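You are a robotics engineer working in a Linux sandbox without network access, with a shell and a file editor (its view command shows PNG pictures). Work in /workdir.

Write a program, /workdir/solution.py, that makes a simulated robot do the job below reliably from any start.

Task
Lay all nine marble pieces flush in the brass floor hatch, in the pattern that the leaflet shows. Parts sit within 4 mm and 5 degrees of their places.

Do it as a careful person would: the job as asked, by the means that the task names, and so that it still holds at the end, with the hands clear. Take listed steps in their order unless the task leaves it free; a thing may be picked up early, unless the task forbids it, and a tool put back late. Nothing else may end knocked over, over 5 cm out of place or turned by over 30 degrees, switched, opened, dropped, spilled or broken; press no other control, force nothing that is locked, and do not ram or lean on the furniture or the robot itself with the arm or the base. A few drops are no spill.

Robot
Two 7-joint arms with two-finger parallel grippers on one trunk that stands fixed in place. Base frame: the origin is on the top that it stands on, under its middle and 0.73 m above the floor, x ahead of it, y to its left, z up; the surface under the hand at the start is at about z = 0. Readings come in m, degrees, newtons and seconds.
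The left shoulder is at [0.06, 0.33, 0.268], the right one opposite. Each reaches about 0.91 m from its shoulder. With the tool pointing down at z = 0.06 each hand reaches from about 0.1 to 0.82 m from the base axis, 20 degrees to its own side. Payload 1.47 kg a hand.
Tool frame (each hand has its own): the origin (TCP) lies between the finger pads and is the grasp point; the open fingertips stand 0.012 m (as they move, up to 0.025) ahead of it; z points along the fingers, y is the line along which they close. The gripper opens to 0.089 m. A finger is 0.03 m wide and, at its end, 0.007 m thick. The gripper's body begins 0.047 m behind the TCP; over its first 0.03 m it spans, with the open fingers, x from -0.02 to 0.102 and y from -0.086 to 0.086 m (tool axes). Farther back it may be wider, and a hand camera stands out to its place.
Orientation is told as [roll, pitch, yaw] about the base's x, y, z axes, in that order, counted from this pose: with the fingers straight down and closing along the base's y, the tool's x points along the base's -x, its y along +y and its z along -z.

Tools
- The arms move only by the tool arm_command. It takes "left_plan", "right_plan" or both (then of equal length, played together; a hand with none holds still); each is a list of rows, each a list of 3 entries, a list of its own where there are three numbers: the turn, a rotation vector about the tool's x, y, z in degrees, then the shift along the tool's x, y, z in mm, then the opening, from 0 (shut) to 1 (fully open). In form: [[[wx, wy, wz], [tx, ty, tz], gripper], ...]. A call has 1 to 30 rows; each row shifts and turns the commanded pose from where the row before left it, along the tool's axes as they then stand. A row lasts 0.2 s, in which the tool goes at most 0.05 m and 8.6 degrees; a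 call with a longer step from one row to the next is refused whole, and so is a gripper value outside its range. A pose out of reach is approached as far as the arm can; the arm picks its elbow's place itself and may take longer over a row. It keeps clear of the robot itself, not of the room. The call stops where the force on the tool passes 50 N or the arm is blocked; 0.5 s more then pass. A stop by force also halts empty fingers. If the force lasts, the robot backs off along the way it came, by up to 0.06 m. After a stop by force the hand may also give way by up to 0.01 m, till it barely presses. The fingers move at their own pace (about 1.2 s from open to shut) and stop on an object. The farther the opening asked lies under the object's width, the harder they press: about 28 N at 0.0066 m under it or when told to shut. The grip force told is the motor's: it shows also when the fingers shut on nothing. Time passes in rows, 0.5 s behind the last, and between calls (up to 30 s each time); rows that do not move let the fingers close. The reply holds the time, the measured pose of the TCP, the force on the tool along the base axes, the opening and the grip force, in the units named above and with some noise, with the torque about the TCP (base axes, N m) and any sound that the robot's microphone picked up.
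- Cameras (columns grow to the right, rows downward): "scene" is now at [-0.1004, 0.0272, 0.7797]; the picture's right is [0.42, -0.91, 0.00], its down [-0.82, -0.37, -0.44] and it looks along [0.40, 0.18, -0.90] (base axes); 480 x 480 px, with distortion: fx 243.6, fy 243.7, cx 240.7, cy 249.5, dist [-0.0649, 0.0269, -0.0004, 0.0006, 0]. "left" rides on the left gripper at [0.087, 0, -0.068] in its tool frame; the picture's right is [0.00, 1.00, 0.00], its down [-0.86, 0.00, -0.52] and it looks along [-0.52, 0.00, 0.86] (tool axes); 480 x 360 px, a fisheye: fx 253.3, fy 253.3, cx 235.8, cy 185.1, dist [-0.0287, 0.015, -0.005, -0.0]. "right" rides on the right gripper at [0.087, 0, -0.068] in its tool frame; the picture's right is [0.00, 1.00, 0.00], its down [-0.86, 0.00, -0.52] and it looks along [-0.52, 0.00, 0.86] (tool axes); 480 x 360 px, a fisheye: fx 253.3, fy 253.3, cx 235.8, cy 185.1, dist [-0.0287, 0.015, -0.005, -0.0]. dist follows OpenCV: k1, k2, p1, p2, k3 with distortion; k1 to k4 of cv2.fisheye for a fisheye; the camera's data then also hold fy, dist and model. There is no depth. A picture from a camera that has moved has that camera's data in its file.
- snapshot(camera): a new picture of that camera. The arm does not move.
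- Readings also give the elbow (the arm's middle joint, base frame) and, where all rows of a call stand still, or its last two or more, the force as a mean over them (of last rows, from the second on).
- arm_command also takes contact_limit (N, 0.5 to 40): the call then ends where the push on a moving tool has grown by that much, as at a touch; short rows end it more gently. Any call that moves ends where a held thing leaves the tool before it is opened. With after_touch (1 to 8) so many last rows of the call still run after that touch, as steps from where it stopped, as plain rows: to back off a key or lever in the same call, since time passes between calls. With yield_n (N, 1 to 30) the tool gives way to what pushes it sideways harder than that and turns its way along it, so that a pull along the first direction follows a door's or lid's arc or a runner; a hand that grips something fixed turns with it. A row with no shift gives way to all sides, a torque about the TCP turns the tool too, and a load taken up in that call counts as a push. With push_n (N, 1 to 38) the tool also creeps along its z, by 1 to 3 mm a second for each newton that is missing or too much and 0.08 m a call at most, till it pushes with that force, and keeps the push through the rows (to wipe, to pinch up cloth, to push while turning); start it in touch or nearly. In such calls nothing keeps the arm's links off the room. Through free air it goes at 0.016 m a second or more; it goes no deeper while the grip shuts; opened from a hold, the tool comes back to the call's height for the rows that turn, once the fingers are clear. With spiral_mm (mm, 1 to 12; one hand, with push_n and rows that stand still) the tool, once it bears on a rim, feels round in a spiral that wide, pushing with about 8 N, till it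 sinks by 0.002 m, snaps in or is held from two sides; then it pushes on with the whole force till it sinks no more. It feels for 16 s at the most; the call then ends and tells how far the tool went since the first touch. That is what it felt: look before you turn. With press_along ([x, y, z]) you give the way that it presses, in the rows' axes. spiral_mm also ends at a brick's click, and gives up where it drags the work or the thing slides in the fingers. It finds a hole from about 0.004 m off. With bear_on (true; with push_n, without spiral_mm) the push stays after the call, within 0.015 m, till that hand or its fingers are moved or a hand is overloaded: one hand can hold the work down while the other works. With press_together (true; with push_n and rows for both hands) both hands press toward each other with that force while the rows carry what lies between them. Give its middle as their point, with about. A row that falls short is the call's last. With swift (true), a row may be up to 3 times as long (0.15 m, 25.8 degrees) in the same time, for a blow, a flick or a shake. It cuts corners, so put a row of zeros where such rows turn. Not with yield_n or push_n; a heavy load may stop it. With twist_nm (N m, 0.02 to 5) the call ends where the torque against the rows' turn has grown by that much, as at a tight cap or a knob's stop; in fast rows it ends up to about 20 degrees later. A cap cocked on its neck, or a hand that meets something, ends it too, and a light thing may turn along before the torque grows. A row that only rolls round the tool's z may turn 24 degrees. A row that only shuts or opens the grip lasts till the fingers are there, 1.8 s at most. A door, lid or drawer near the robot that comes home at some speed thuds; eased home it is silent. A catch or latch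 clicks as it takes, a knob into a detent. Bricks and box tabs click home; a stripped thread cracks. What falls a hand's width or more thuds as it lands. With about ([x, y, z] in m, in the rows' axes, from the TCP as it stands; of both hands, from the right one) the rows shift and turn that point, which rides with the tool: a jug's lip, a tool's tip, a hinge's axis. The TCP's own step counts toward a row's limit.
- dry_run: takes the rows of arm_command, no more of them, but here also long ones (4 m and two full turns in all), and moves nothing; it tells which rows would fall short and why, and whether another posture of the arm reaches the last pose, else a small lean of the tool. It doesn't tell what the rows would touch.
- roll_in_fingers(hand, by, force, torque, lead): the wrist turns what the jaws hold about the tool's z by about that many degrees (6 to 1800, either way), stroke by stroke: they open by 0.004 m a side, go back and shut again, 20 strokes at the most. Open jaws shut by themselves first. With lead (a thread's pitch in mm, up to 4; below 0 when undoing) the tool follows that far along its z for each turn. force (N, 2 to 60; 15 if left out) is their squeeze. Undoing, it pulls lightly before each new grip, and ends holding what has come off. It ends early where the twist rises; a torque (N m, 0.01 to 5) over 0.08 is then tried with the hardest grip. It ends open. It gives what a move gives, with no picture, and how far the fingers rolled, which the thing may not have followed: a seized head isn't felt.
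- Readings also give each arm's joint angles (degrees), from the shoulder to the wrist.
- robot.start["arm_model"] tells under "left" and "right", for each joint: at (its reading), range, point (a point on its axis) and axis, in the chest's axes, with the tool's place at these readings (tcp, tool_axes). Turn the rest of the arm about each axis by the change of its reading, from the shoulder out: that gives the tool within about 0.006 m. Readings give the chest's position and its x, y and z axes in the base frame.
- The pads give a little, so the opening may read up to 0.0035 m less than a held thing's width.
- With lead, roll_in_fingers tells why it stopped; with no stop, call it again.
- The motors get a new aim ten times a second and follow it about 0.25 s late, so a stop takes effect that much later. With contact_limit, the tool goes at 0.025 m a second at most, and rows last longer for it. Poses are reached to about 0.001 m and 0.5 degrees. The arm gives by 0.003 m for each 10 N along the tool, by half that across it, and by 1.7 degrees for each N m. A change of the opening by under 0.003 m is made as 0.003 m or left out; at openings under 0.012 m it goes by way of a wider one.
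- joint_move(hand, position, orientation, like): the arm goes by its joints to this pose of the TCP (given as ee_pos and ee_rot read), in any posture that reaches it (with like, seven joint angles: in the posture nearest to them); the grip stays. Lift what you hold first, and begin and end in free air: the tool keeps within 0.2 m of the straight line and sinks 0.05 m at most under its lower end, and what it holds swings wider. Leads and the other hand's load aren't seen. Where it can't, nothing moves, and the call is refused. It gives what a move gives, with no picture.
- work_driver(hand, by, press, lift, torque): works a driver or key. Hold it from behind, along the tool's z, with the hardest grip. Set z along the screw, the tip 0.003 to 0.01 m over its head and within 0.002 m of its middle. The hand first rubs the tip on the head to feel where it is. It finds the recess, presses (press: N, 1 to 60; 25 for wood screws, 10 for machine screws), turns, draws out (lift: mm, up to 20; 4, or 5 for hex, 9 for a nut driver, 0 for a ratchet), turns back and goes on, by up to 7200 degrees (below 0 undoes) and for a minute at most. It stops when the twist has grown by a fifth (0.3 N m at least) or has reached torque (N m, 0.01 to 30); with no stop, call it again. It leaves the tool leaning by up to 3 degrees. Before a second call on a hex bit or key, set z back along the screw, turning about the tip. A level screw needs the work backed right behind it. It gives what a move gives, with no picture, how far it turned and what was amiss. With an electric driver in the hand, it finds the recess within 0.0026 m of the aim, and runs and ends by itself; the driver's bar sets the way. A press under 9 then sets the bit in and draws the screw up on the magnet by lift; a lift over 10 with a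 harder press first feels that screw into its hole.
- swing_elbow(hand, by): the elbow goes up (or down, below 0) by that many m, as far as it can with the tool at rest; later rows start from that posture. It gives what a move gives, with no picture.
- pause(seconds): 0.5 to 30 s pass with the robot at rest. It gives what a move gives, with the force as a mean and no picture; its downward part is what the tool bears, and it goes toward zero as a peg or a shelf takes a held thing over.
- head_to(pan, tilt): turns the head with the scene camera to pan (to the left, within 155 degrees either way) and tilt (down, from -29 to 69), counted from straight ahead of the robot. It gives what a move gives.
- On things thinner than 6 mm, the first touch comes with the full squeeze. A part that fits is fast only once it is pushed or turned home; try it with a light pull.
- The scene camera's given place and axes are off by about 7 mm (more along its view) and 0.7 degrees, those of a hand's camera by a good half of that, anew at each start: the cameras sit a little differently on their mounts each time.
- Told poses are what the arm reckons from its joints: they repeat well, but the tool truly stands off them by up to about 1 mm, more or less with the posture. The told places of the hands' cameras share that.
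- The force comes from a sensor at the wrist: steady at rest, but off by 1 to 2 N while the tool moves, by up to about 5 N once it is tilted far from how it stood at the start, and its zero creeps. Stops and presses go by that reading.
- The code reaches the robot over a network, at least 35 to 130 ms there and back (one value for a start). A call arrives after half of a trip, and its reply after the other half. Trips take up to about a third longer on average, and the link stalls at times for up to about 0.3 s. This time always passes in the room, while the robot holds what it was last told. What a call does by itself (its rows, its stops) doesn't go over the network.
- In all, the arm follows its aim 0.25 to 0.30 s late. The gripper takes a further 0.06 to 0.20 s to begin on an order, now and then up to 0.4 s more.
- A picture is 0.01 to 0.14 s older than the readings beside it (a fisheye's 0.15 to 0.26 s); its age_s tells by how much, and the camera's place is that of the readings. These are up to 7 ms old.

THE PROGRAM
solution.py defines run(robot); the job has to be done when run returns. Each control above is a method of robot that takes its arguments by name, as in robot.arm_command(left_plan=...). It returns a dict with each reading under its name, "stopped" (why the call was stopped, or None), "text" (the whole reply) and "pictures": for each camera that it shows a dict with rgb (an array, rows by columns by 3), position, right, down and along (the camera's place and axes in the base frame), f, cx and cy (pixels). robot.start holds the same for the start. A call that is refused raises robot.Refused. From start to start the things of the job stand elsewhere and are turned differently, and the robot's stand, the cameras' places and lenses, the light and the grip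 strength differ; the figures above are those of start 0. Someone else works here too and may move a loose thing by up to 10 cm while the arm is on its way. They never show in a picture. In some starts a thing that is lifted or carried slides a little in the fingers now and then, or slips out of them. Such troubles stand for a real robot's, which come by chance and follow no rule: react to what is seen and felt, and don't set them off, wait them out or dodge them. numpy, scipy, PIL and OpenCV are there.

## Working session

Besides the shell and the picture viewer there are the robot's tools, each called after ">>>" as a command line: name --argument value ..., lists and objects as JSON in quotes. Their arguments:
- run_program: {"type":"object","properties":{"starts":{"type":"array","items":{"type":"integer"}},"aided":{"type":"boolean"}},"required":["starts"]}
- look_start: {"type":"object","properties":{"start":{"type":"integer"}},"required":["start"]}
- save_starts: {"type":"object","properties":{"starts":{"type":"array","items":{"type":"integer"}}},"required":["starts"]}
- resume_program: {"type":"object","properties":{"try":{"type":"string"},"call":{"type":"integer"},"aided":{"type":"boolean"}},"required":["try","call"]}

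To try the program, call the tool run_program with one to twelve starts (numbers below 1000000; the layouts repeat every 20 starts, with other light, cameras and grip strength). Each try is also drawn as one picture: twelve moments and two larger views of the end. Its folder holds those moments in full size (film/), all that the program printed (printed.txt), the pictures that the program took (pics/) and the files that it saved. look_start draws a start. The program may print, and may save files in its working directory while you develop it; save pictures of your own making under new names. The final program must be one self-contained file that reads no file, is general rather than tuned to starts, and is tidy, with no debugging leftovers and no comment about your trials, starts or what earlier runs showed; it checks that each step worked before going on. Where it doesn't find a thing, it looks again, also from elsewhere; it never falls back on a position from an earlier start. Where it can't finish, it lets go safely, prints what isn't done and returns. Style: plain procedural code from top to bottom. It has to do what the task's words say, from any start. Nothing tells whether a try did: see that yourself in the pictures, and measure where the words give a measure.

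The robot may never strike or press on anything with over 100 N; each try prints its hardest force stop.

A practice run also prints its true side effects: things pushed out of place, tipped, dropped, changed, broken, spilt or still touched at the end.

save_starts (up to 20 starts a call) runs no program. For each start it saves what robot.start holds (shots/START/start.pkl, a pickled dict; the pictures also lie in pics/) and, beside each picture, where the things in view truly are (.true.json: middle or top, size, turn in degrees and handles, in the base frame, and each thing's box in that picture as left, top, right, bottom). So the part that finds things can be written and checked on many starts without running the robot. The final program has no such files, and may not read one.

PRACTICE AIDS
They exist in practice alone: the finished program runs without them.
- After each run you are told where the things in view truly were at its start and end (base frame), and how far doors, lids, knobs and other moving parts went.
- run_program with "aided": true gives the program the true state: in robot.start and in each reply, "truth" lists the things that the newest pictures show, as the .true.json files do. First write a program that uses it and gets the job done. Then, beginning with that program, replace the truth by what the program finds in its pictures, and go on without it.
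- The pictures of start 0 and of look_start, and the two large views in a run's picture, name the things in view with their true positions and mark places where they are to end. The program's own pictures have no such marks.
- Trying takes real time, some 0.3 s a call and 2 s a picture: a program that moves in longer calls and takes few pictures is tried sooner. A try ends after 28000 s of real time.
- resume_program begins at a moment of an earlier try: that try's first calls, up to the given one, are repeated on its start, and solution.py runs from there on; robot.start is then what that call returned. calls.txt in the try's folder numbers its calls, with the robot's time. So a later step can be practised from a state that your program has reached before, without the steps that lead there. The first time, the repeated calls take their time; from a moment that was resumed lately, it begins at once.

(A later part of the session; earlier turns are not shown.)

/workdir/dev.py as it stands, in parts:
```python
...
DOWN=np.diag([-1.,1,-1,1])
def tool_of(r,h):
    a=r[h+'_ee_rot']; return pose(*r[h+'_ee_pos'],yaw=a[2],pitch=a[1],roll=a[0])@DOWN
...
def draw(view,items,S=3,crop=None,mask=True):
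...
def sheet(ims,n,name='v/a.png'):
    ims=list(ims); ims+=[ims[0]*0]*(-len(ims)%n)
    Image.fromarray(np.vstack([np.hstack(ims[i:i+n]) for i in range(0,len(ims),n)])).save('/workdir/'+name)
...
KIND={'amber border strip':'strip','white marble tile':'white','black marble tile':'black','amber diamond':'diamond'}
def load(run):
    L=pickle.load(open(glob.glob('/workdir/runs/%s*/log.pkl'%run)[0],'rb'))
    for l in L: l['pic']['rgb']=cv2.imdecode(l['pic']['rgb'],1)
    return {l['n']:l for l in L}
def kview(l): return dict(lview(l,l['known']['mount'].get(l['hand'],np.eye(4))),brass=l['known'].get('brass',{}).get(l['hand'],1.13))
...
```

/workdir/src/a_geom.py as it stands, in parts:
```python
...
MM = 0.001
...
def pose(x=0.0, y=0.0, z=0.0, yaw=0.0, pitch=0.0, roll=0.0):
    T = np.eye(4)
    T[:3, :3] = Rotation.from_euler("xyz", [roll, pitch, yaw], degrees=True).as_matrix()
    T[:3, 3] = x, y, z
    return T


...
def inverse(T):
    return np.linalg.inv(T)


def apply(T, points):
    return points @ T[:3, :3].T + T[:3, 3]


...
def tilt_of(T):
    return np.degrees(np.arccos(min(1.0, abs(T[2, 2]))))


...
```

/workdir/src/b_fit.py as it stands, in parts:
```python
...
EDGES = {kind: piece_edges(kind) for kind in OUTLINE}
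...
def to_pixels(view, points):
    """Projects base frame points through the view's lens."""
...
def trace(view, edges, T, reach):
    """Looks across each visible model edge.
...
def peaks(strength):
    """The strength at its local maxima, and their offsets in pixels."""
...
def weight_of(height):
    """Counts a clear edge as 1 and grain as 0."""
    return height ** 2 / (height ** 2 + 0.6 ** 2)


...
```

```bash
cd /workdir && cat > t10.py <<'E'
exec(open('dev.py').read())
import re,os
def held_set():
    out=[]
    for d in sorted(glob.glob('runs/01[1-9]_*')+glob.glob('runs/0[2-9]*')):
        if not os.path.exists(d+'/log.pkl'): continue
        L=load(os.path.basename(d)); txt=open(d+'/printed.txt').read()
        picks={int(m[0]):m[1:] for m in re.findall(r'#(\d+) pick \(.*?\) -> \[(\S+) (\S+) (\S+)\|y(\S+) r(\S+) p(\S+)\]',txt)}
        for m in re.findall(r'#(\d+) sight_held \(view\d+, (\w+), \[(\S+) (\S+) (\S+)\|y(\S+) r(\S+) p(\S+)\]\) -> (.*)',txt):
            n=int(m[0]); l=L.get(n)
            if l is None or not l.get('truth'): continue
            pn=[k for k in picks if k<n]
            if not pn: continue
            def P(a):
                a=[float(x) for x in a]; return pose(a[0]*MM,a[1]*MM,a[2]*MM,a[3],a[5],a[4])@DOWN
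            tool=tool_of(l['r'],l['hand'])
            c=[t for t in l['truth'] if KIND.get(t['name'])==m[1] and np.linalg.norm(np.array(t['centre'])-(tool@P(m[2:8]))[:3,3])<0.012]
            if not c: continue
            e=re.match(r'\[(\S+) (\S+) (\S+)\|y(\S+) r(\S+) p(\S+)\]',m[8])
            out.append(dict(run=os.path.basename(d),n=n,l=l,kind=m[1],pick=P(picks[max(pn)]),pn=max(pn),prior=P(m[2:8]),est=P(e.groups()) if e else None,true=apply(inverse(tool),np.array(c[0]['centre'])),tilt=c[0]['tilt'],yaw=c[0]['yaw'],tool=tool))
    return out
if __name__=='__main__':
    S=held_set(); pickle.dump(S,open('held.pkl','wb'))
    for s in S:
        print(s['run'],s['n'],s['kind'],'true-pick',np.round((s['true']-s['pick'][:3,3])/MM,1),'est-true',None if s['est'] is None else np.round((s['est'][:3,3]-s['true'])/MM,1),'tilt true',s['tilt'],'by pick %.1f'%tilt_of(s['tool']@s['pick']),'by est %.1f'%(tilt_of(s['tool']@s['est']) if s['est'] is not None else -1))
E
python3 t10.py
```

```text
011_start16 65 strip true-pick [1.4 0.2 0.6] est-true [-0.9 -0.9 -0.1] tilt true 0 by pick 0.1 by est 0.3
011_start16 67 strip true-pick [ 1.6  0.4 -0.2] est-true [-0.8 -0.5  1.2] tilt true 0 by pick 0.1 by est 0.4
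011_start16 96 strip true-pick [-0.3 -0.3 -0.5] est-true [0.3 0.1 0.2] tilt true 0 by pick 0.3 by est 0.3
011_start16 98 strip true-pick [-0.3 -0.4 -0.6] est-true [-0.6  0.8  0.3] tilt true 0 by pick 0.1 by est 0.2
011_start16 128 strip true-pick [-0.7 -0.2  0.3] est-true [-1.3 -0.   1.8] tilt true 0 by pick 0.1 by est 0.5
011_start16 130 strip true-pick [-0.6  0.2  0.9] est-true [-1.3 -0.6  1. ] tilt true 1 by pick 0.6 by est 0.2
011_start16 166 strip true-pick [ 0.2 -0.2  0.7] est-true [ 7.2 -0.2 -3.2] tilt true 0 by pick 0.4 by est 2.1
011_start16 168 strip true-pick [-0.5 -0.5 -0.1] est-true [ 2.9 -0.5 -4.8] tilt true 7 by pick 2.0 by est 4.2
011_start16 170 strip true-pick [-1.1  0.  -6.1] est-true [-0.8 -0.7  0.3] tilt true 7 by pick 6.4 by est 6.9
011_start16 191 strip true-pick [ 0.8 -0.3  0.7] est-true [-1.1 -0.6 -0.1] tilt true 0 by pick 0.1 by est 0.5
011_start16 193 strip true-pick [ 0.9 -0.5  0.9] est-true [-1.4 -0.2 -0.1] tilt true 7 by pick 0.6 by est 6.9
011_start16 195 strip true-pick [0.5 0.4 0.2] est-true [-1.7 -0.8  0.4] tilt true 8 by pick 6.9 by est 8.0
011_start16 224 strip true-pick [ 0.7 -0.2  1.7] est-true [-1.7 -0.1  0.5] tilt true 0 by pick 0.1 by est 0.1
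011_start16 226 strip true-pick [-0.3 -0.4  1.8] est-true [-0.3 -0.3 -0.6] tilt true 7 by pick 0.4 by est 6.7
011_start16 228 strip true-pick [0.1 0.  0.7] est-true [-1.9 -0.3  0.2] tilt true 7 by pick 7.1 by est 7.1
011_start16 257 strip true-pick [0.7 0.2 1.2] est-true [-0.7 -0.5 -0.4] tilt true 0 by pick 0.5 by est 0.7
011_start16 259 strip true-pick [ 0.4 -0.1  1.1] est-true [-1.3 -0.3 -0.3] tilt true 7 by pick 0.9 by est 6.8
011_start16 261 strip true-pick [ 0.2 -0.5  0.2] est-true [-1.9  0.2  0.9] tilt true 7 by pick 6.7 by est 8.0
011_start2 65 strip true-pick [ 0.2 -0.8  0.7] est-true [-0.3  1.3  0.1] tilt true 0 by pick 0.1 by est 0.4
011_start2 67 strip true-pick [-0.3 -0.3  0.7] est-true [0.1 0.9 0.2] tilt true 0 by pick 0.4 by est 0.4
011_start2 99 strip true-pick [0.1 0.5 0.2] est-true [-0.5 -1.1 -0.1] tilt true 6 by pick 0.2 by est 0.4
011_start2 101 strip true-pick [-0.1  0.1 -0.4] est-true [ 2.1 -1.1 -2.5] tilt true 6 by pick 0.4 by est 1.6
011_start2 103 strip true-pick [-0.2  1.1  0.4] est-true [ 3.8 -2.4 -5.8] tilt true 6 by pick 2.0 by est 1.2
011_start2 105 strip true-pick [-0.7  0.2 -0.4] est-true [ 4.3 -1.2 -5.1] tilt true 7 by pick 3.1 by est 0.3
011_start2 129 strip true-pick [ 0.2 -0.1 -0.1] est-true [-0.8  0.9  0.5] tilt true 0 by pick 0.1 by est 0.5
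011_start2 131 strip true-pick [-0.1  0.3  0.1] est-true [-0.2  0.5  0.5] tilt true 0 by pick 0.3 by est 0.3
011_start2 160 strip true-pick [ 0.2 -0.3 -0.5] est-true [0.3 0.7 0.7] tilt true 0 by pick 0.2 by est 0.2
011_start2 162 strip true-pick [ 0.9 -0.6 -0.8] est-true [-0.1  0.5  0.7] tilt true 0 by pick 0.4 by est 0.1
011_start2 192 strip true-pick [-0.2  1.   4. ] est-true [ 2.1 -0.5  0.7] tilt true 0 by pick 0.1 by est 1.5
011_start2 194 strip true-pick [-0.1  0.5  4.4] est-true [-1.5 -0.2  0.7] tilt true 1 by pick 1.2 by est 1.0
011_start2 196 strip true-pick [-0.4 -0.   4.4] est-true [-1.1  0.1  0.7] tilt true 0 by pick 0.2 by est 0.1
011_start2 227 white true-pick [-0.   0.2  1.5] est-true [-2.2 -0.5  0.9] tilt true 0 by pick 0.1 by est 2.0
011_start2 229 white true-pick [-0.1 -0.2  1.5] est-true [-2.1 -0.2  0.7] tilt true 2 by pick 1.7 by est 0.5
011_start2 269 white true-pick [ 0.1 -0.   0.7] est-true [-2.5  0.1  1.2] tilt true 0 by pick 0.1 by est 0.7
011_start2 271 white true-pick [0.1 0.3 0.5] est-true [-2.5  0.   1.3] tilt true 1 by pick 0.5 by est 0.5
011_start2 310 black true-pick [ 0.6 -0.1 -0.7] est-true [-0.8  0.1  1.1] tilt true 0 by pick 0.2 by est 0.7
011_start2 312 black true-pick [ 0.3 -0.6 -1.2] est-true [-0.9  0.6  1.3] tilt true 0 by pick 0.2 by est 0.3
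011_start3 71 strip true-pick [0.4 0.2 2.3] est-true [ 0.6 -1.   0.2] tilt true 0 by pick 0.0 by est 0.1
011_start3 73 strip true-pick [0.7 0.6 2.4] est-true [ 0.1 -1.2  0.1] tilt true 0 by pick 0.0 by est 0.2
011_start3 103 strip true-pick [1.4 0.1 0.5] est-true [-0.5 -0.6  0.3] tilt true 0 by pick 0.3 by est 0.4
011_start3 105 strip true-pick [ 0.3  0.3 -0.5] est-true [ 0.5 -0.8  1.3] tilt true 0 by pick 0.3 by est 0.3
011_start3 134 strip true-pick [-0.7 -0.1 -0.3] est-true [-0.3 -0.6  0.6] tilt true 0 by pick 0.1 by est 0.3
011_start3 136 strip true-pick [-0.8  0.1  0.3] est-true [-0.6 -0.8  0.3] tilt true 0 by pick 0.1 by est 0.2
011_start3 172 strip true-pick [-0.2 -0.2  0.2] est-true [-1.5 -0.8  1.3] tilt true 0 by pick 0.2 by est 0.3
011_start3 174 strip true-pick [-0.6 -0.2  0.3] est-true [-1.  -0.4  0.8] tilt true 3 by pick 0.4 by est 1.1
011_start3 176 strip true-pick [-1.4 -0.2 -6.7] est-true [-1.  -0.3  1.7] tilt true 1 by pick 1.4 by est 1.4
011_start3 178 strip true-pick [ -1.8  -0.4 -12.6] est-true [-0.8 -0.6  0.9] tilt true 1 by pick 3.4 by est 0.7
011_start3 180 strip true-pick [ -1.2   0.3 -15.9] est-true [-1.4 -0.8  1.3] tilt true 1 by pick 4.6 by est 0.3
011_start3 182 strip true-pick [ -1.7  -0.3 -17.4] est-true [-1.  -0.5  2.4] tilt true 1 by pick 5.2 by est 0.3
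011_start3 203 strip true-pick [ 0.6 -0.6 -0.2] est-true [-1.2 -0.4  0.6] tilt true 0 by pick 0.1 by est 0.1
011_start3 205 strip true-pick [ 0.4 -0.  -0.4] est-true [-0.9 -0.9  0.9] tilt true 1 by pick 0.2 by est 0.6
011_start3 207 strip true-pick [-0.9 -0.3 -5.9] est-true [-1.  -0.6  1.5] tilt true 1 by pick 0.9 by est 0.8
011_start3 209 strip true-pick [ -1.    0.2 -12.8] est-true [-1.  -0.9  1.4] tilt true 0 by pick 2.3 by est 0.5
011_start3 211 strip true-pick [ -1.2   0.4 -16.2] est-true [ 0.4 -1.6 -0.4] tilt true 0 by pick 3.1 by est 0.2
011_start3 213 strip true-pick [ -0.5   0.5 -16.6] est-true [-1.2 -1.2  0. ] tilt true 1 by pick 3.2 by est 0.6
011_start3 234 strip true-pick [ 0.6 -0.3 -0.1] est-true [-0.8 -0.4  0.8] tilt true 0 by pick 0.1 by est 0.3
011_start3 236 strip true-pick [0.9 0.  0. ] est-true [-0.9 -0.9  0.4] tilt true 1 by pick 0.3 by est 0.4
011_start3 238 strip true-pick [-0.3  0.1 -5.5] est-true [-1.1 -0.9  1.7] tilt true 0 by pick 0.5 by est 0.4
011_start3 240 strip true-pick [ -0.2   0.2 -12.4] est-true [-1.3 -0.9  1.7] tilt true 0 by pick 1.0 by est 0.3
011_start3 242 strip true-pick [ -0.5   0.1 -14.9] est-true [-1.3 -0.6  0.6] tilt true 1 by pick 1.2 by est 0.4
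011_start3 244 strip true-pick [ -0.4   0.6 -15.7] est-true [-1.3 -1.3  1.3] tilt true 0 by pick 1.2 by est 0.0
011_start3 265 strip true-pick [-0.1  0.3  0.4] est-true [-1.3 -0.7  1.6] tilt true 0 by pick 0.3 by est 0.5
011_start3 267 strip true-pick [ 0.4 -0.2  0.2] est-true [-1.5 -0.3  1.7] tilt true 1 by pick 0.4 by est 0.3
011_start3 269 strip true-pick [-0.1  0.1 -3.6] est-true [-1.6 -0.9  1.8] tilt true 0 by pick 1.3 by est 0.6
011_start3 271 strip true-pick [-1.4  0.1 -9.3] est-true [-0.8 -0.7  1.7] tilt true 0 by pick 1.9 by est 0.5
011_start3 273 strip true-pick [ -1.2   0.1 -15.1] est-true [-0.7 -0.8  1.6] tilt true 0 by pick 2.5 by est 0.2
011_start3 275 strip true-pick [ -1.4   0.1 -15.4] est-true [-0.8 -0.8  1.5] tilt true 1 by pick 2.6 by est 0.4
011_start3 296 strip true-pick [ 0.7  0.2 -0.7] est-true [-1.4 -0.9  0.9] tilt true 0 by pick 0.1 by est 0.1
011_start3 298 strip true-pick [ 0.4 -0.1 -1.2] est-true [-1.1 -0.6  1.4] tilt true 0 by pick 0.1 by est 0.2
011_start3 300 strip true-pick [ 0.4  0.4 -4.3] est-true [-2.  -1.1  1.4] tilt true 1 by pick 0.5 by est 0.6
011_start3 302 strip true-pick [ -0.7  -0.  -12.5] est-true [-0.9 -0.7  1.5] tilt true 0 by pick 1.6 by est 0.1
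011_start3 304 strip true-pick [ -0.9   0.4 -15.8] est-true [ 0.4 -1.6 -0.9] tilt true 0 by pick 2.1 by est 0.4
011_start3 306 strip true-pick [ -0.1   0.4 -16.3] est-true [-0.7 -1.6 -0.5] tilt true 1 by pick 2.0 by est 0.8
011_start3 327 strip true-pick [ 0.9 -0.4 -0.4] est-true [-1.1 -0.2  0.8] tilt true 0 by pick 0.2 by est 0.2
011_start3 329 strip true-pick [ 1.  -0.2 -1.1] est-true [-1.6 -0.7  1.4] tilt true 0 by pick 0.1 by est 0.1
011_start3 331 strip true-pick [-0.2  0.4 -5.1] est-true [-1.2 -0.9  0.7] tilt true 1 by pick 0.3 by est 0.3
011_start3 333 strip true-pick [-0.8  0.1 -9.4] est-true [-0.9 -0.8  0.7] tilt true 0 by pick 0.8 by est 0.2
011_start3 335 strip true-pick [ -0.3  -0.2 -14.7] est-true [-1.4 -0.6  0.5] tilt true 0 by pick 1.5 by est 0.1
011_start3 337 strip true-pick [ -0.7  -0.  -15.1] est-true [-1.3 -0.6  0.8] tilt true 0 by pick 1.6 by est 0.2
011_start3 358 strip true-pick [ 0.4 -0.  -0.2] est-true [-0.6 -0.7  0.8] tilt true 0 by pick 0.2 by est 0.2
011_start3 360 strip true-pick [ 0.1 -0.2  0.4] est-true [-0.6 -0.4  0.4] tilt true 1 by pick 0.2 by est 0.3
011_start3 362 strip true-pick [-0.3  0.1 -5. ] est-true [-1.1 -1.   0.7] tilt true 0 by pick 0.4 by est 0.4
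011_start3 364 strip true-pick [ -0.8  -0.1 -11.2] est-true [-1.  -0.7  0.6] tilt true 0 by pick 1.1 by est 0.4
011_start3 366 strip true-pick [ -1.5  -0.3 -14.9] est-true [-0.6 -0.4  0.6] tilt true 0 by pick 1.2 by est 0.1
011_start3 368 strip true-pick [ -0.8  -0.2 -15.3] est-true [-1.6 -0.5  0.8] tilt true 1 by pick 1.0 by est 0.4
011_start3 389 strip true-pick [ 0.2  0.3 -0.4] est-true [-0.5 -0.9  0.7] tilt true 0 by pick 0.3 by est 0.3
011_start3 391 strip true-pick [ 0.5  0.2 -0.3] est-true [-1.1 -1.   0.5] tilt true 0 by pick 0.5 by est 0.5
011_start3 393 strip true-pick [-0.6 -0.  -5.2] est-true [-0.8 -0.8  0.9] tilt true 0 by pick 0.8 by est 0.6
011_start3 395 strip true-pick [ -0.9   0.  -11.8] est-true [-0.7 -0.7  1.8] tilt true 0 by pick 1.6 by est 0.7
011_start3 397 strip true-pick [ -0.6   0.  -14.6] est-true [-1.5 -0.8  1.1] tilt true 0 by pick 2.5 by est 0.5
011_start3 399 strip true-pick [ -0.7  -0.  -15.5] est-true [-1.5 -0.9  1.7] tilt true 1 by pick 2.0 by est 0.5
014_start16 66 strip true-pick [ 1.2  0.  -0.1] est-true [-0.6 -0.4  0.4] tilt true 1 by pick 0.5 by est 0.8
014_start16 68 strip true-pick [ 0.6  0.  -0.2] est-true [ 0.3 -0.5  0.9] tilt true 0 by pick 0.5 by est 0.4
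014_start16 97 strip true-pick [-0.7  0.3  0.6] est-true [-0.2  0.3 -0.5] tilt true 0 by pick 0.3 by est 0.5
014_start16 99 strip true-pick [-0.9  0.2 -0.2] est-true [-0.5  0.3  0.5] tilt true 0 by pick 0.2 by est 0.4
014_start16 129 strip true-pick [-0.1  0.3 -0.1] est-true [-0.5 -0.5  0.2] tilt true 0 by pick 0.1 by est 0.2
014_start16 131 strip true-pick [ 0.5 -0.3 -0.1] est-true [-1.2 -0.1  0.6] tilt true 0 by pick 0.1 by est 0.3
014_start16 178 strip true-pick [ 0.6 -0.3  0.3] est-true [ 0.4  0.2 -1.7] tilt true 0 by pick 0.1 by est 1.7
014_start16 180 strip true-pick [ 0.6 -0.8  0.4] est-true [-1.4  0.5  0.7] tilt true 2 by pick 2.0 by est 1.5
014_start16 182 strip true-pick [ 0.6 -0.5  0. ] est-true [-1.2 -0.   1.1] tilt true 1 by pick 1.1 by est 0.2
014_start16 211 white true-pick [-0.5 -0.3  0.1] est-true [-2.4  0.7  2. ] tilt true 0 by pick 0.2 by est 2.1
014_start16 213 white true-pick [-0.6 -0.  -0.4] est-true [-2.4  0.3  2.3] tilt true 3 by pick 2.5 by est 0.3
014_start16 247 white true-pick [ 0.6  0.2 -0.3] est-true [-0.6 -0.6  0.5] tilt true 0 by pick 0.3 by est 0.4
014_start16 249 white true-pick [-0.3 -0.2  0.3] est-true [-0.  -0.3 -0.3] tilt true 0 by pick 0.2 by est 0.2
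014_start16 290 black true-pick [1.1 0.  0.5] est-true [-0.3 -0.1  0.7] tilt true 0 by pick 0.2 by est 0.4
014_start16 292 black true-pick [ 2.4  0.1 -0. ] est-true [-1.4 -0.5  1.8] tilt true 0 by pick 0.4 by est 0.3
015_start13 66 strip true-pick [ 0.3 -0.4  0.1] est-true [-1.3 -0.2  0.8] tilt true 0 by pick 0.2 by est 1.0
015_start13 68 strip true-pick [-0.4 -0.3 -0.6] est-true [-0.7 -0.1  1.3] tilt true 1 by pick 1.0 by est 0.2
015_start13 97 strip true-pick [ 0.6  0.1 -0.5] est-true [-0.2  0.6  0.7] tilt true 0 by pick 0.2 by est 0.3
015_start13 99 strip true-pick [ 0.4 -0.  -0. ] est-true [-0.3  0.3  0.2] tilt true 0 by pick 0.3 by est 0.2
015_start13 128 strip true-pick [ 1.6 -0.3  0.4] est-true [-1.4  0.4  0.4] tilt true 0 by pick 0.1 by est 0.2
015_start13 130 strip true-pick [ 1.  -0.2 -0.2] est-true [-1.1  0.8  1.2] tilt true 1 by pick 0.3 by est 0.4
015_start13 159 strip true-pick [ 0.3 -0.2  0.5] est-true [-0.1  0.  -0. ] tilt true 0 by pick 0.2 by est 0.1
015_start13 161 strip true-pick [ 0.6 -0.1 -0.2] est-true [-0.3  0.   0.9] tilt true 0 by pick 0.4 by est 0.4
015_start13 225 white true-pick [-0.2 -0.4 -0.4] est-true [-0.2  1.   0.3] tilt true 0 by pick 0.1 by est 0.6
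015_start13 227 white true-pick [ 0.6  0.7 -0.2] est-true [-3.1 -0.3  2. ] tilt true 0 by pick 0.5 by est 1.7
015_start13 229 white true-pick [-0.2  0.  -0.8] est-true [-2.2  0.4  2.3] tilt true 2 by pick 2.3 by est 0.2
015_start13 266 white true-pick [ 0.1 -0.3  0.4] est-true [-2.1  1.2  2.1] tilt true 0 by pick 0.2 by est 1.9
015_start13 268 white true-pick [ 0.4 -0.2  0.6] est-true [-2.5  1.4  2. ] tilt true 2 by pick 1.8 by est 0.3
015_start13 302 black true-pick [ 0.5 -0.1 -0.3] est-true [-0.3  1.1  0.5] tilt true 0 by pick 0.1 by est 0.3
015_start13 304 black true-pick [ 0.9 -0.2  0.2] est-true [-0.9  1.5 -0.5] tilt true 0 by pick 0.1 by est 0.2
015_start13 429 black true-pick [ 1.3  0.4 -0.4] est-true [-1.6  0.5  0.9] tilt true 0 by pick 0.4 by est 0.2
015_start13 431 black true-pick [1.6 0.  0.2] est-true [-1.9  1.   0.5] tilt true 1 by pick 0.4 by est 0.2
015_start13 466 diamond true-pick [ 1.3 -0.   0.2] est-true [-3.   0.   2.8] tilt true 0 by pick 0.2 by est 2.7
015_start13 468 diamond true-pick [ 0.2 -0.1 -0.4] est-true [-1.6  0.1  3.6] tilt true 3 by pick 2.6 by est 0.1
015_start13 476 diamond true-pick [ 0.8 -0.2 -0.4] est-true [-2.2  0.2  3.6] tilt true 2 by pick 2.4 by est 0.2
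015_start13 484 diamond true-pick [ 0.8 -0.6 -0.1] est-true [-2.3  0.6  3.3] tilt true 3 by pick 2.5 by est 0.1
015_start13 492 diamond true-pick [0.5 0.4 0.1] est-true [-2.4 -0.4  2.8] tilt true 2 by pick 2.3 by est 0.0
015_start19 64 strip true-pick [0.5 0.1 0.3] est-true [-0.3 -1.1  0.3] tilt true 0 by pick 0.0 by est 0.1
015_start19 66 strip true-pick [-0.   0.4 -0.2] est-true [-0.2 -1.4  0.8] tilt true 0 by pick 0.0 by est 0.3
015_start19 95 strip true-pick [-0.  -0.3  1.1] est-true [ 0.5  0.3 -0.2] tilt true 0 by pick 0.1 by est 0.3
015_start19 97 strip true-pick [-0.6 -0.1  1.4] est-true [ 0.6  0.4 -0.1] tilt true 0 by pick 0.1 by est 0.3
015_start19 126 strip true-pick [ 0.5  0.6 -0.6] est-true [-0.7 -0.4  1.1] tilt true 0 by pick 0.1 by est 0.0
015_start19 128 strip true-pick [ 0.3 -0.2 -0.4] est-true [-0.8  0.2  1.2] tilt true 0 by pick 0.2 by est 0.1
015_start19 175 strip true-pick [ 0.1 -0.  -0.3] est-true [-0.4 -0.5  0.7] tilt true 0 by pick 0.5 by est 0.4
015_start19 177 strip true-pick [ 0.   0.2 -0.4] est-true [-0.  -1.   0.9] tilt true 1 by pick 0.3 by est 0.3
015_start19 206 white true-pick [ 0.2 -0.6 -0.5] est-true [-0.   0.4 -0.6] tilt true 0 by pick 0.4 by est 3.2
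015_start19 208 white true-pick [ 0.6 -0.1  0.4] est-true [-2.6 -0.   2. ] tilt true 3 by pick 3.2 by est 1.0
015_start19 210 white true-pick [0.5 0.3 0.4] est-true [-2.7 -0.3  2. ] tilt true 2 by pick 2.0 by est 0.2
015_start19 244 white true-pick [-0.9  0.  -0.1] est-true [-1.5 -0.5  2.5] tilt true 0 by pick 0.0 by est 1.9
015_start19 246 white true-pick [-0.8  0.2 -0.6] est-true [-1.5 -0.9  2.9] tilt true 2 by pick 1.6 by est 0.4
015_start19 281 black true-pick [1.4 0.1 0.2] est-true [-2.3 -0.4  2. ] tilt true 0 by pick 0.2 by est 0.7
015_start19 283 black true-pick [ 1.3 -0.4  0. ] est-true [-2.6  0.1  1.7] tilt true 0 by pick 0.4 by est 0.2
015_start19 313 black true-pick [ 0.6 -0.3  0.4] est-true [-0.6  0.6 -0.7] tilt true 0 by pick 0.1 by est 0.9
015_start19 315 black true-pick [0.9 0.1 0.4] est-true [ 0.6  0.6 -3. ] tilt true 1 by pick 0.9 by est 1.9
015_start19 317 black true-pick [ 0.6 -0.2 -0.4] est-true [ 0.8  0.9 -2.6] tilt true 3 by pick 2.9 by est 0.3
015_start19 375 black true-pick [ 1.4 -0.2 -1.4] est-true [-4.7  0.2  4.3] tilt true 0 by pick 0.1 by est 2.4
015_start19 377 black true-pick [ 0.8  0.3 -1.1] est-true [-4.4 -0.2  3.6] tilt true 2 by pick 2.3 by est 0.1
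015_start19 384 black true-pick [ 1.4  0.4 -0.9] est-true [-4.5 -0.4  3.8] tilt true 2 by pick 2.4 by est 0.1
015_start19 392 black true-pick [ 1.  -0.2 -1.1] est-true [-4.3  0.3  3.7] tilt true 2 by pick 2.1 by est 0.2
015_start19 399 black true-pick [ 1.1 -0.2 -1. ] est-true [-4.3  0.2  3.9] tilt true 2 by pick 2.0 by est 0.2
015_start19 407 black true-pick [ 1.9 -0.1 -1.8] est-true [-5.3  0.3  4.6] tilt true 3 by pick 2.1 by est 0.4
015_start19 415 black true-pick [ 1.8 -0.  -2. ] est-true [-5.6  0.2  4.6] tilt true 3 by pick 1.8 by est 0.7
015_start19 417 black true-pick [ 1.1 -0.3 -1.7] est-true [-4.8  0.7  4.4] tilt true 3 by pick 1.3 by est 0.5
015_start19 459 black true-pick [0.7 0.6 0.5] est-true [-3.2 -1.   2.8] tilt true 0 by pick 0.2 by est 1.4
015_start19 461 black true-pick [1.  0.4 0.4] est-true [-3.4 -1.1  2.8] tilt true 1 by pick 1.5 by est 0.3
015_start19 468 black true-pick [ 0.6  0.7 -0.4] est-true [-2.8 -1.6  3.8] tilt true 2 by pick 1.8 by est 0.2
015_start19 475 black true-pick [0.8 0.2 0.3] est-true [-3.  -1.1  3.1] tilt true 2 by pick 1.7 by est 0.3
015_start19 483 black true-pick [ 1.1 -0.   0.2] est-true [-3.4 -0.8  3.2] tilt true 2 by pick 1.9 by est 0.4
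015_start19 510 diamond true-pick [-0.6  0.   0.1] est-true [ 0.9 -0.   0.1] tilt true 0 by pick 0.2 by est 0.5
015_start19 512 diamond true-pick [-0.  -0.5 -0.8] est-true [-3.   0.5  3.5] tilt true 0 by pick 0.3 by est 2.8
015_start19 514 diamond true-pick [ 0.   0.1 -0.9] est-true [-3.1 -0.1  3.6] tilt true 4 by pick 3.5 by est 0.4
015_start19 522 diamond true-pick [-0.5  0.2 -0.2] est-true [-2.4 -0.2  3.3] tilt true 3 by pick 3.1 by est 0.3
015_start19 530 diamond true-pick [-0.1 -0.4  0. ] est-true [-3.   0.4  3.1] tilt true 3 by pick 3.3 by est 0.2
015_start3 66 strip true-pick [1.1 0.4 3.5] est-true [-0.2 -0.8  0.2] tilt true 0 by pick 0.3 by est 0.4
015_start3 68 strip true-pick [ 0.6 -0.2  3.2] est-true [ 0.2 -0.5  0.3] tilt true 1 by pick 0.5 by est 0.0
015_start3 97 strip true-pick [-0.3  0.  -0.3] est-true [-0.7  0.4  0.6] tilt true 0 by pick 0.1 by est 0.2
015_start3 99 strip true-pick [ 0.  -0.4  0.2] est-true [-0.8  0.7  0.2] tilt true 0 by pick 0.1 by est 0.2
015_start3 137 strip true-pick [ 0.7  0.1 -0.4] est-true [-1.6 -0.9  0.7] tilt true 1 by pick 0.1 by est 0.2
015_start3 139 strip true-pick [ 0.3 -0.4 -0.5] est-true [-1.2 -0.2  1. ] tilt true 0 by pick 0.1 by est 0.2
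015_start3 169 strip true-pick [2.1 0.1 0.4] est-true [-1.2 -0.8  0.4] tilt true 0 by pick 0.3 by est 0.1
015_start3 171 strip true-pick [ 1.9 -0.2  0.1] est-true [-1.2 -0.3  0.8] tilt true 0 by pick 0.3 by est 0.2
015_start3 200 white true-pick [ 1.1 -0.3 -0.3] est-true [-3.1  0.7  2.6] tilt true 0 by pick 0.2 by est 1.7
015_start3 202 white true-pick [ 0.4 -0.3  0.3] est-true [-2.5  0.7  1.5] tilt true 2 by pick 1.7 by est 0.4
015_start3 236 white true-pick [-0.1 -0.5  3.4] est-true [-2.4  0.   2.2] tilt true 2 by pick 0.3 by est 0.5
015_start3 238 white true-pick [0.4 0.4 3.3] est-true [-2.8 -0.9  2.3] tilt true 1 by pick 0.7 by est 0.1
015_start3 273 black true-pick [ 1.2 -0.4 -0.5] est-true [-0.8  0.2  1.5] tilt true 0 by pick 0.4 by est 0.4
015_start3 275 black true-pick [ 1.3 -0.4 -0.2] est-true [-0.8  0.4  1.4] tilt true 0 by pick 0.4 by est 0.3
015_start3 304 black true-pick [0.7 0.6 3.3] est-true [-1.6  0.   1.3] tilt true 2 by pick 0.3 by est 2.0
015_start3 306 black true-pick [0.1 0.1 3. ] est-true [-0.8  0.6  1.5] tilt true 0 by pick 1.9 by est 0.2
015_start3 341 diamond true-pick [ 1.  -0.4  0.5] est-true [-4.7  0.4  2.8] tilt true 0 by pick 0.2 by est 1.7
015_start3 343 diamond true-pick [0.6 0.6 0.5] est-true [-4.3 -0.6  2.8] tilt true 2 by pick 1.9 by est 0.5
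015_start3 351 diamond true-pick [ 0.2 -0.4 -0.2] est-true [-4.   0.4  3.3] tilt true 1 by pick 1.0 by est 0.2
015_start8 66 strip true-pick [ 2.   0.3 -0.3] est-true [-1.9 -0.9  0.5] tilt true 1 by pick 0.2 by est 0.3
015_start8 68 strip true-pick [ 1.7 -0.3 -0.4] est-true [-1.3 -0.3  0.7] tilt true 0 by pick 0.2 by est 0.1
015_start8 117 strip true-pick [0.6 0.6 1.5] est-true [ 1.7 -0.6 -0.5] tilt true 1 by pick 0.3 by est 1.0
015_start8 119 strip true-pick [0.5 0.3 2.2] est-true [ 1.6 -0.1 -1. ] tilt true 1 by pick 1.2 by est 0.2
015_start8 215 strip true-pick [ 0.4 -0.3  0.7] est-true [ 0.1  0.5 -0.1] tilt true 0 by pick 0.1 by est 0.2
015_start8 217 strip true-pick [ 0.5 -0.7 -0.3] est-true [0.1 1.4 1.1] tilt true 0 by pick 0.1 by est 0.4
```

```bash
cd /workdir && cat > t11.py <<'E'
exec(open('dev.py').read())
S=pickle.load(open('held.pkl','rb'))
sel=[('015_start19',377),('015_start19',459),('015_start13',227),('015_start3',343),('015_start13',466),('015_start3',200)]
ims=[]
for s in S:
    if (s['run'],s['n']) in sel:
        v=kview(s['l']); T=s['pick'].copy(); T[:3,3]=s['true']
        u=to_pixels(v,(s['tool']@T)[:3,3]).astype(int)
        row=[]
        for items in ([],[(EDGES[s['kind']],s['tool']@T)],[(EDGES[s['kind']],s['tool']@s['est'])]):
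            vv=dict(v,image=255*(v['image']/255)**0.6)
            im=draw(vv,items,S=3,mask=bool(items))
            row.append(im[(u[1]-55)*3:(u[1]+105)*3,(u[0]-90)*3:(u[0]+90)*3])
        ims+=row
sheet(ims[:9],3,'v/a.png'); sheet(ims[9:],3,'v/b.png')
E
python3 t11.py
```

```text
(no output)
```

View /workdir/v/a.png

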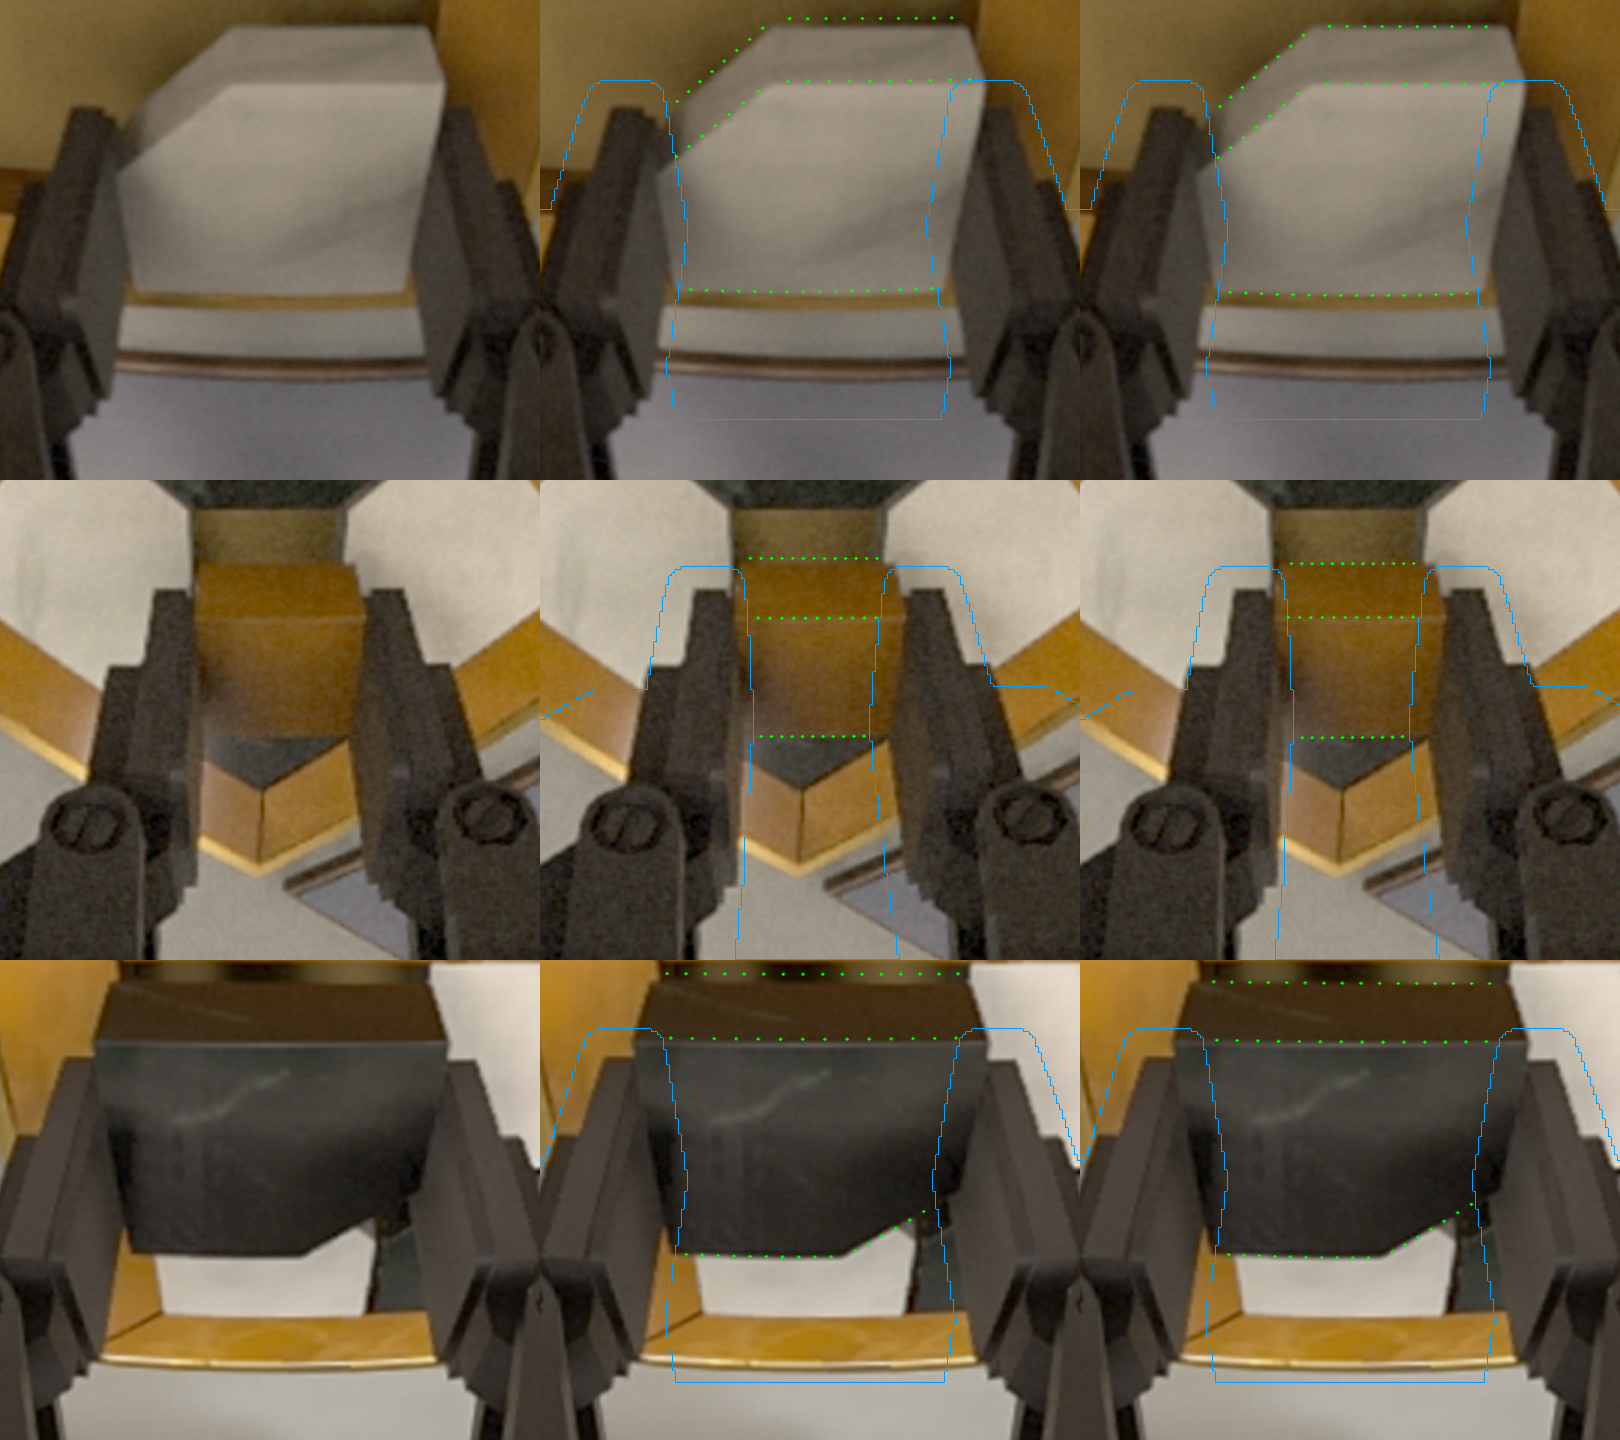

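View /workdir/v/b.png

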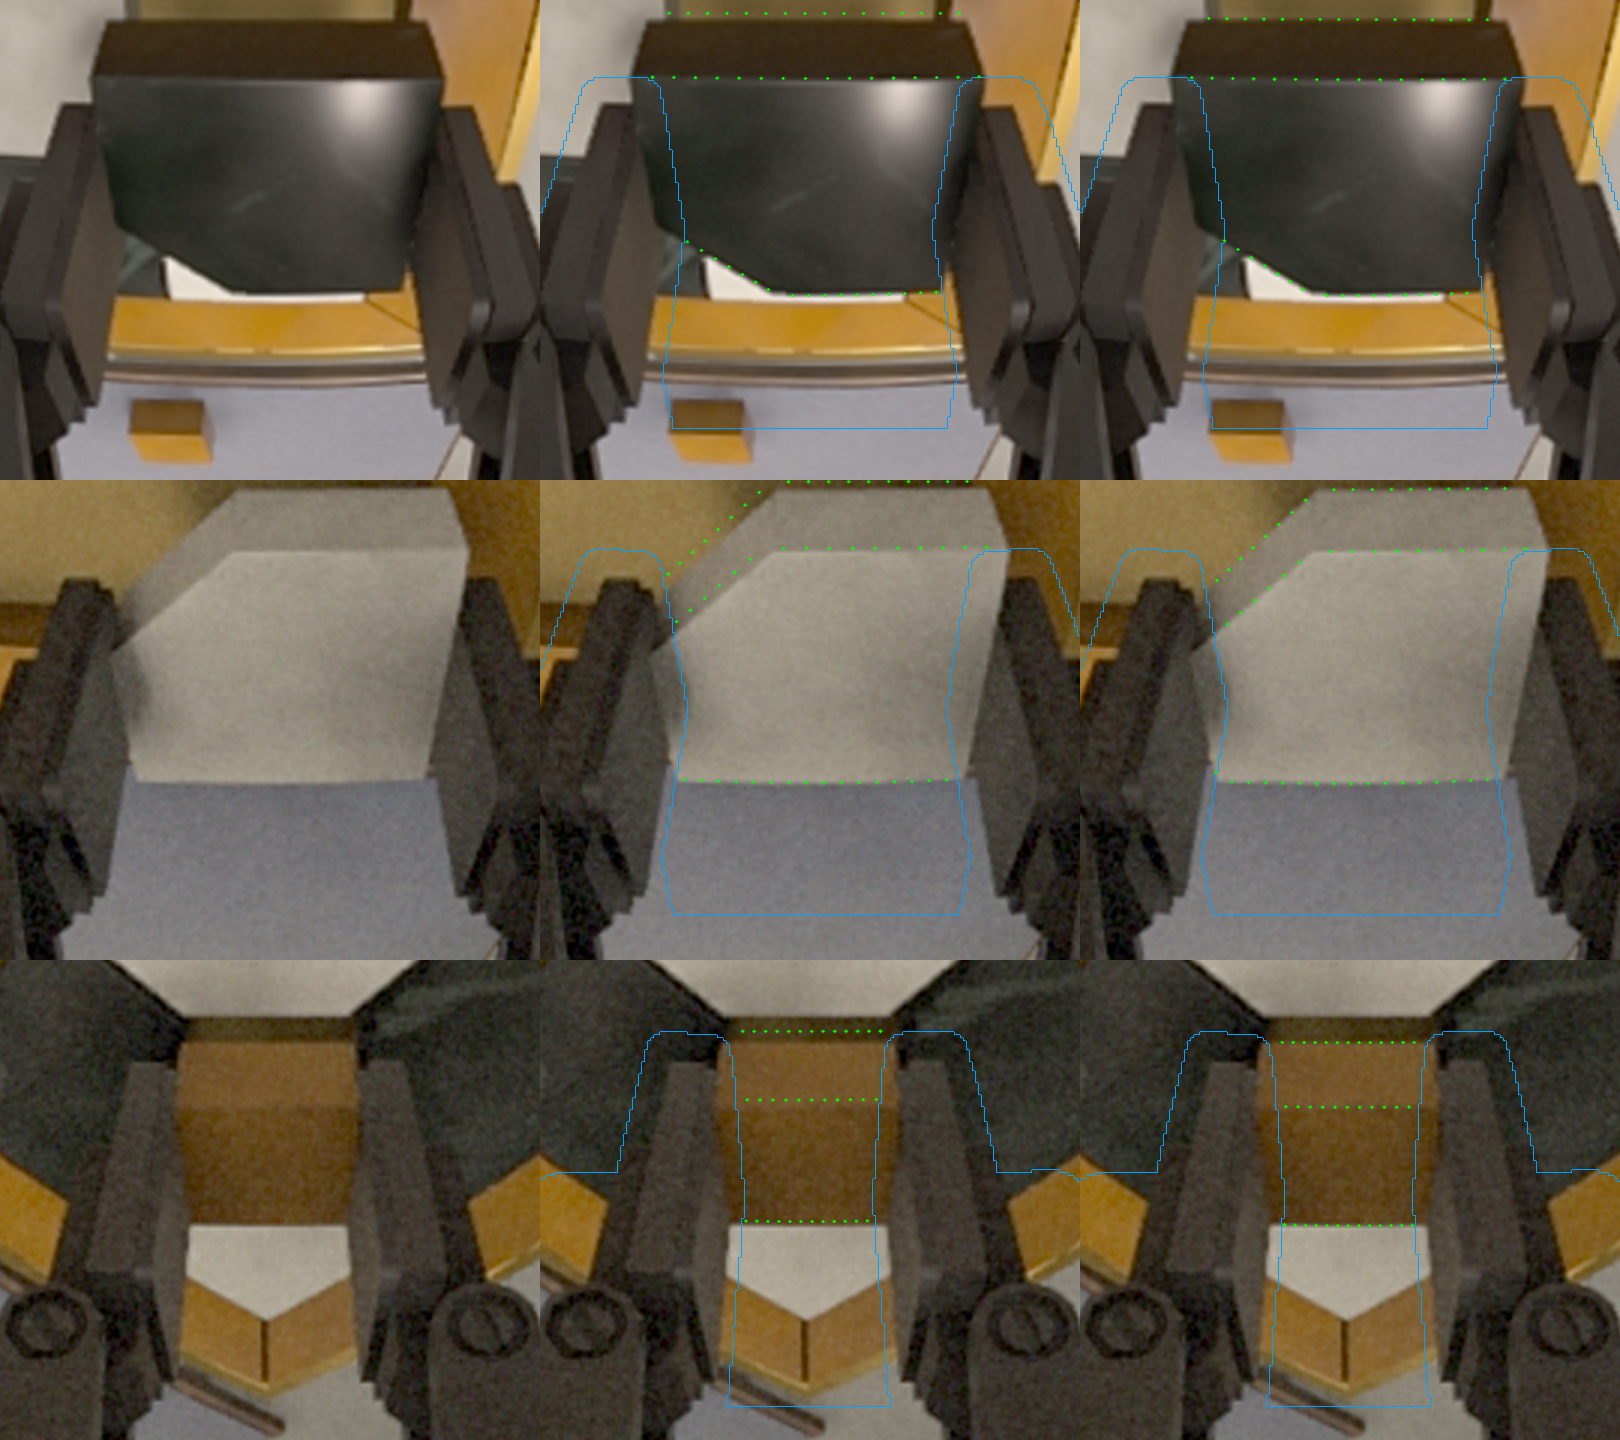

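```bash
cd /workdir && cat > t12.py <<'E'
exec(open('dev.py').read())
S=pickle.load(open('held.pkl','rb'))
res={}
for s in S:
    if abs(s['tilt']-tilt_of(s['tool']@s['pick']))>0.8 or np.linalg.norm(s['true']-s['pick'][:3,3])>2*MM or s['run'].startswith('011_start3'): continue
    v=kview(s['l']); T=s['pick'].copy(); T[:3,3]=s['true']; W=s['tool']@T
    st,bm,_,e=trace(v,EDGES[s['kind']],W,5)
    h,off=peaks(st); best=np.argmax(weight_of(h)*np.exp(-off**2/18),1); r=np.arange(len(best)); o=off[r,best]
    out=(bm[:,:3]*e[:,3]).sum(1)   # px per m outward
    up=bm[:,2]
    nt=e[:,3]@T[:3,:3].T
    for name,m in (('near top',(e[:,0,2]>0)&(nt[:,0]>0.9)),('near bottom',(e[:,0,2]<0)&(nt[:,0]>0.9)),('far top',(e[:,0,2]>0)&(nt[:,0]<-0.9)),('sl top',(e[:,0,2]>0)&(abs(nt[:,0]-0.707)<0.1)),('sl bottom',(e[:,0,2]<0)&(abs(nt[:,0]-0.707)<0.1)),('side top',(e[:,0,2]>0)&(abs(nt[:,0])<0.1))):
        if m.sum()>3: res.setdefault((s['kind'],name),[]).append((np.median(o[m]/out[m])/MM,np.median(o[m]/up[m])/MM))
for k,v in sorted(res.items()):
    v=np.array(v); print(k,len(v),'outward mm %.2f +- %.2f'%(np.median(v[:,0]),v[:,0].std()),' or up mm %.2f'%np.median(v[:,1]))
E
python3 t12.py; cat shots/3/pics/*scene*.true.json | head -40
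```

```text
('black', 'far top') 24 outward mm -0.32 +- 0.68  or up mm -0.23
('black', 'near bottom') 24 outward mm -0.76 +- 0.82  or up mm 1.17
('black', 'near top') 24 outward mm -0.25 +- 0.56  or up mm 0.33
('black', 'sl bottom') 12 outward mm -0.40 +- 0.60  or up mm 1.01
('black', 'sl top') 12 outward mm 0.23 +- 0.60  or up mm -0.48
('diamond', 'far top') 13 outward mm -0.89 +- 0.99  or up mm -0.70
('diamond', 'near bottom') 13 outward mm -0.22 +- 0.61  or up mm 0.27
('diamond', 'near top') 13 outward mm 0.45 +- 0.95  or up mm -0.46
('strip', 'side top') 51 outward mm -0.11 +- 0.41  or up mm -0.86
('strip', 'sl bottom') 49 outward mm -0.28 +- 0.62  or up mm 1.57
('strip', 'sl top') 51 outward mm -0.16 +- 0.58  or up mm 0.79
('white', 'far top') 20 outward mm 0.61 +- 0.73  or up mm 0.44
('white', 'near bottom') 20 outward mm -0.93 +- 0.67  or up mm 1.45
('white', 'near top') 20 outward mm 0.06 +- 0.61  or up mm -0.08
('white', 'sl bottom') 20 outward mm -0.93 +- 0.48  or up mm 2.32
('white', 'sl top') 20 outward mm -0.48 +- 0.58  or up mm 0.94
{"time_s": 0.0, "things": [{"name": "floor hatch", "centre": [0.339, 0.179, 0.011], "size": [0.162, 0.162, 0.022], "yaw": -86.0, "tilt": 0, "foot_top_z": [0.0, 0.022], "box": [206, 174, 266, 227]}, {"name": "amber border strip", "centre": [0.224, 0.418, 0.016], "size": [0.149, 0.024, 0.016], "yaw": -76.0, "tilt": 0, "foot_top_z": [0.008, 0.024], "box": [140, 204, 179, 214]}, {"name": "white marble tile", "centre": [0.283, 0.041, 0.016], "size": [0.049, 0.049, 0.016], "yaw": -142.0, "tilt": 0, "foot_top_z": [0.008, 0.024], "box": [264, 215, 283, 235]}, {"name": "amber border strip", "centre": [0.287, 0.38, 0.016], "size": [0.149, 0.024, 0.016], "yaw": 90.0, "tilt": 0, "foot_top_z": [0.008, 0.024], "box": [156, 186, 197, 204]}, {"name":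 "black marble tile", "centre": [0.346, -0.155, 0.016], "size": [0.049, 0.049, 0.016], "yaw": 17.0, "tilt": 0, "foot_top_z": [0.008, 0.024], "box": [328, 217, 346, 233]}, {"name": "amber border strip", "centre": [0.343, 0.38, 0.016], "size": [0.149, 0.024, 0.016], "yaw": -90.0, "tilt": 0, "foot_top_z": [0.008, 0.024], "box": [160, 174, 200, 193]}, {"name": "white marble tile", "centre": [0.414, -0.005, 0.014], "size": [0.049, 0.049, 0.016], "yaw": 93.0, "tilt": 15, "foot_top_z": [-0.001, 0.028], "box": [287, 187, 304, 204]}, {"name": "amber border strip", "centre": [0.399, 0.38, 0.016], "size": [0.149, 0.024, 0.016], "yaw": -90.0, "tilt": 0, "foot_top_z": [0.008, 0.024], "box": [166, 163, 206, 179]}, {"name": "black marble tile", "centre": [0.134, -0.136, 0.008], "size": [0.049, 0.049, 0.016], "yaw": 49.0, "tilt": 0, "foot_top_z": [0.0, 0.016], "box": [305, 274, 325, 298]}, {"name": "amber diamond", "centre": [0.305, -0.055, 0.016], "size": [0.026, 0.026, 0.016], "yaw": -90.0, "tilt": 0, "foot_top_z": [0.008, 0.024], "box": [299, 222, 309, 233]}, {"name": "leaflet", "centre": [0.579, 0.173, 0.133], "size": [0.42, 0.193, 0.265], "yaw": -85.0, "tilt": 0, "foot_top_z": [0.0, 0.265], "box": [196, 58, 343, 180]}, {"name": "blue parts board", "centre": [0.305, -0.055, 0.004], "size": [0.2, 0.2, 0.008], "yaw": -90.0, "tilt": 0, "foot_top_z": [0.0, 0.008], "box": [264, 195, 339, 267]}, {"name": "blue parts board", "centre": [0.315, 0.38, 0.004], "size": [0.19, 0.22, 0.008], "yaw": -90.0, "tilt": 0, "foot_top_z": [0.0, 0.008], "box": [143, 160, 216, 227]}]}
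```

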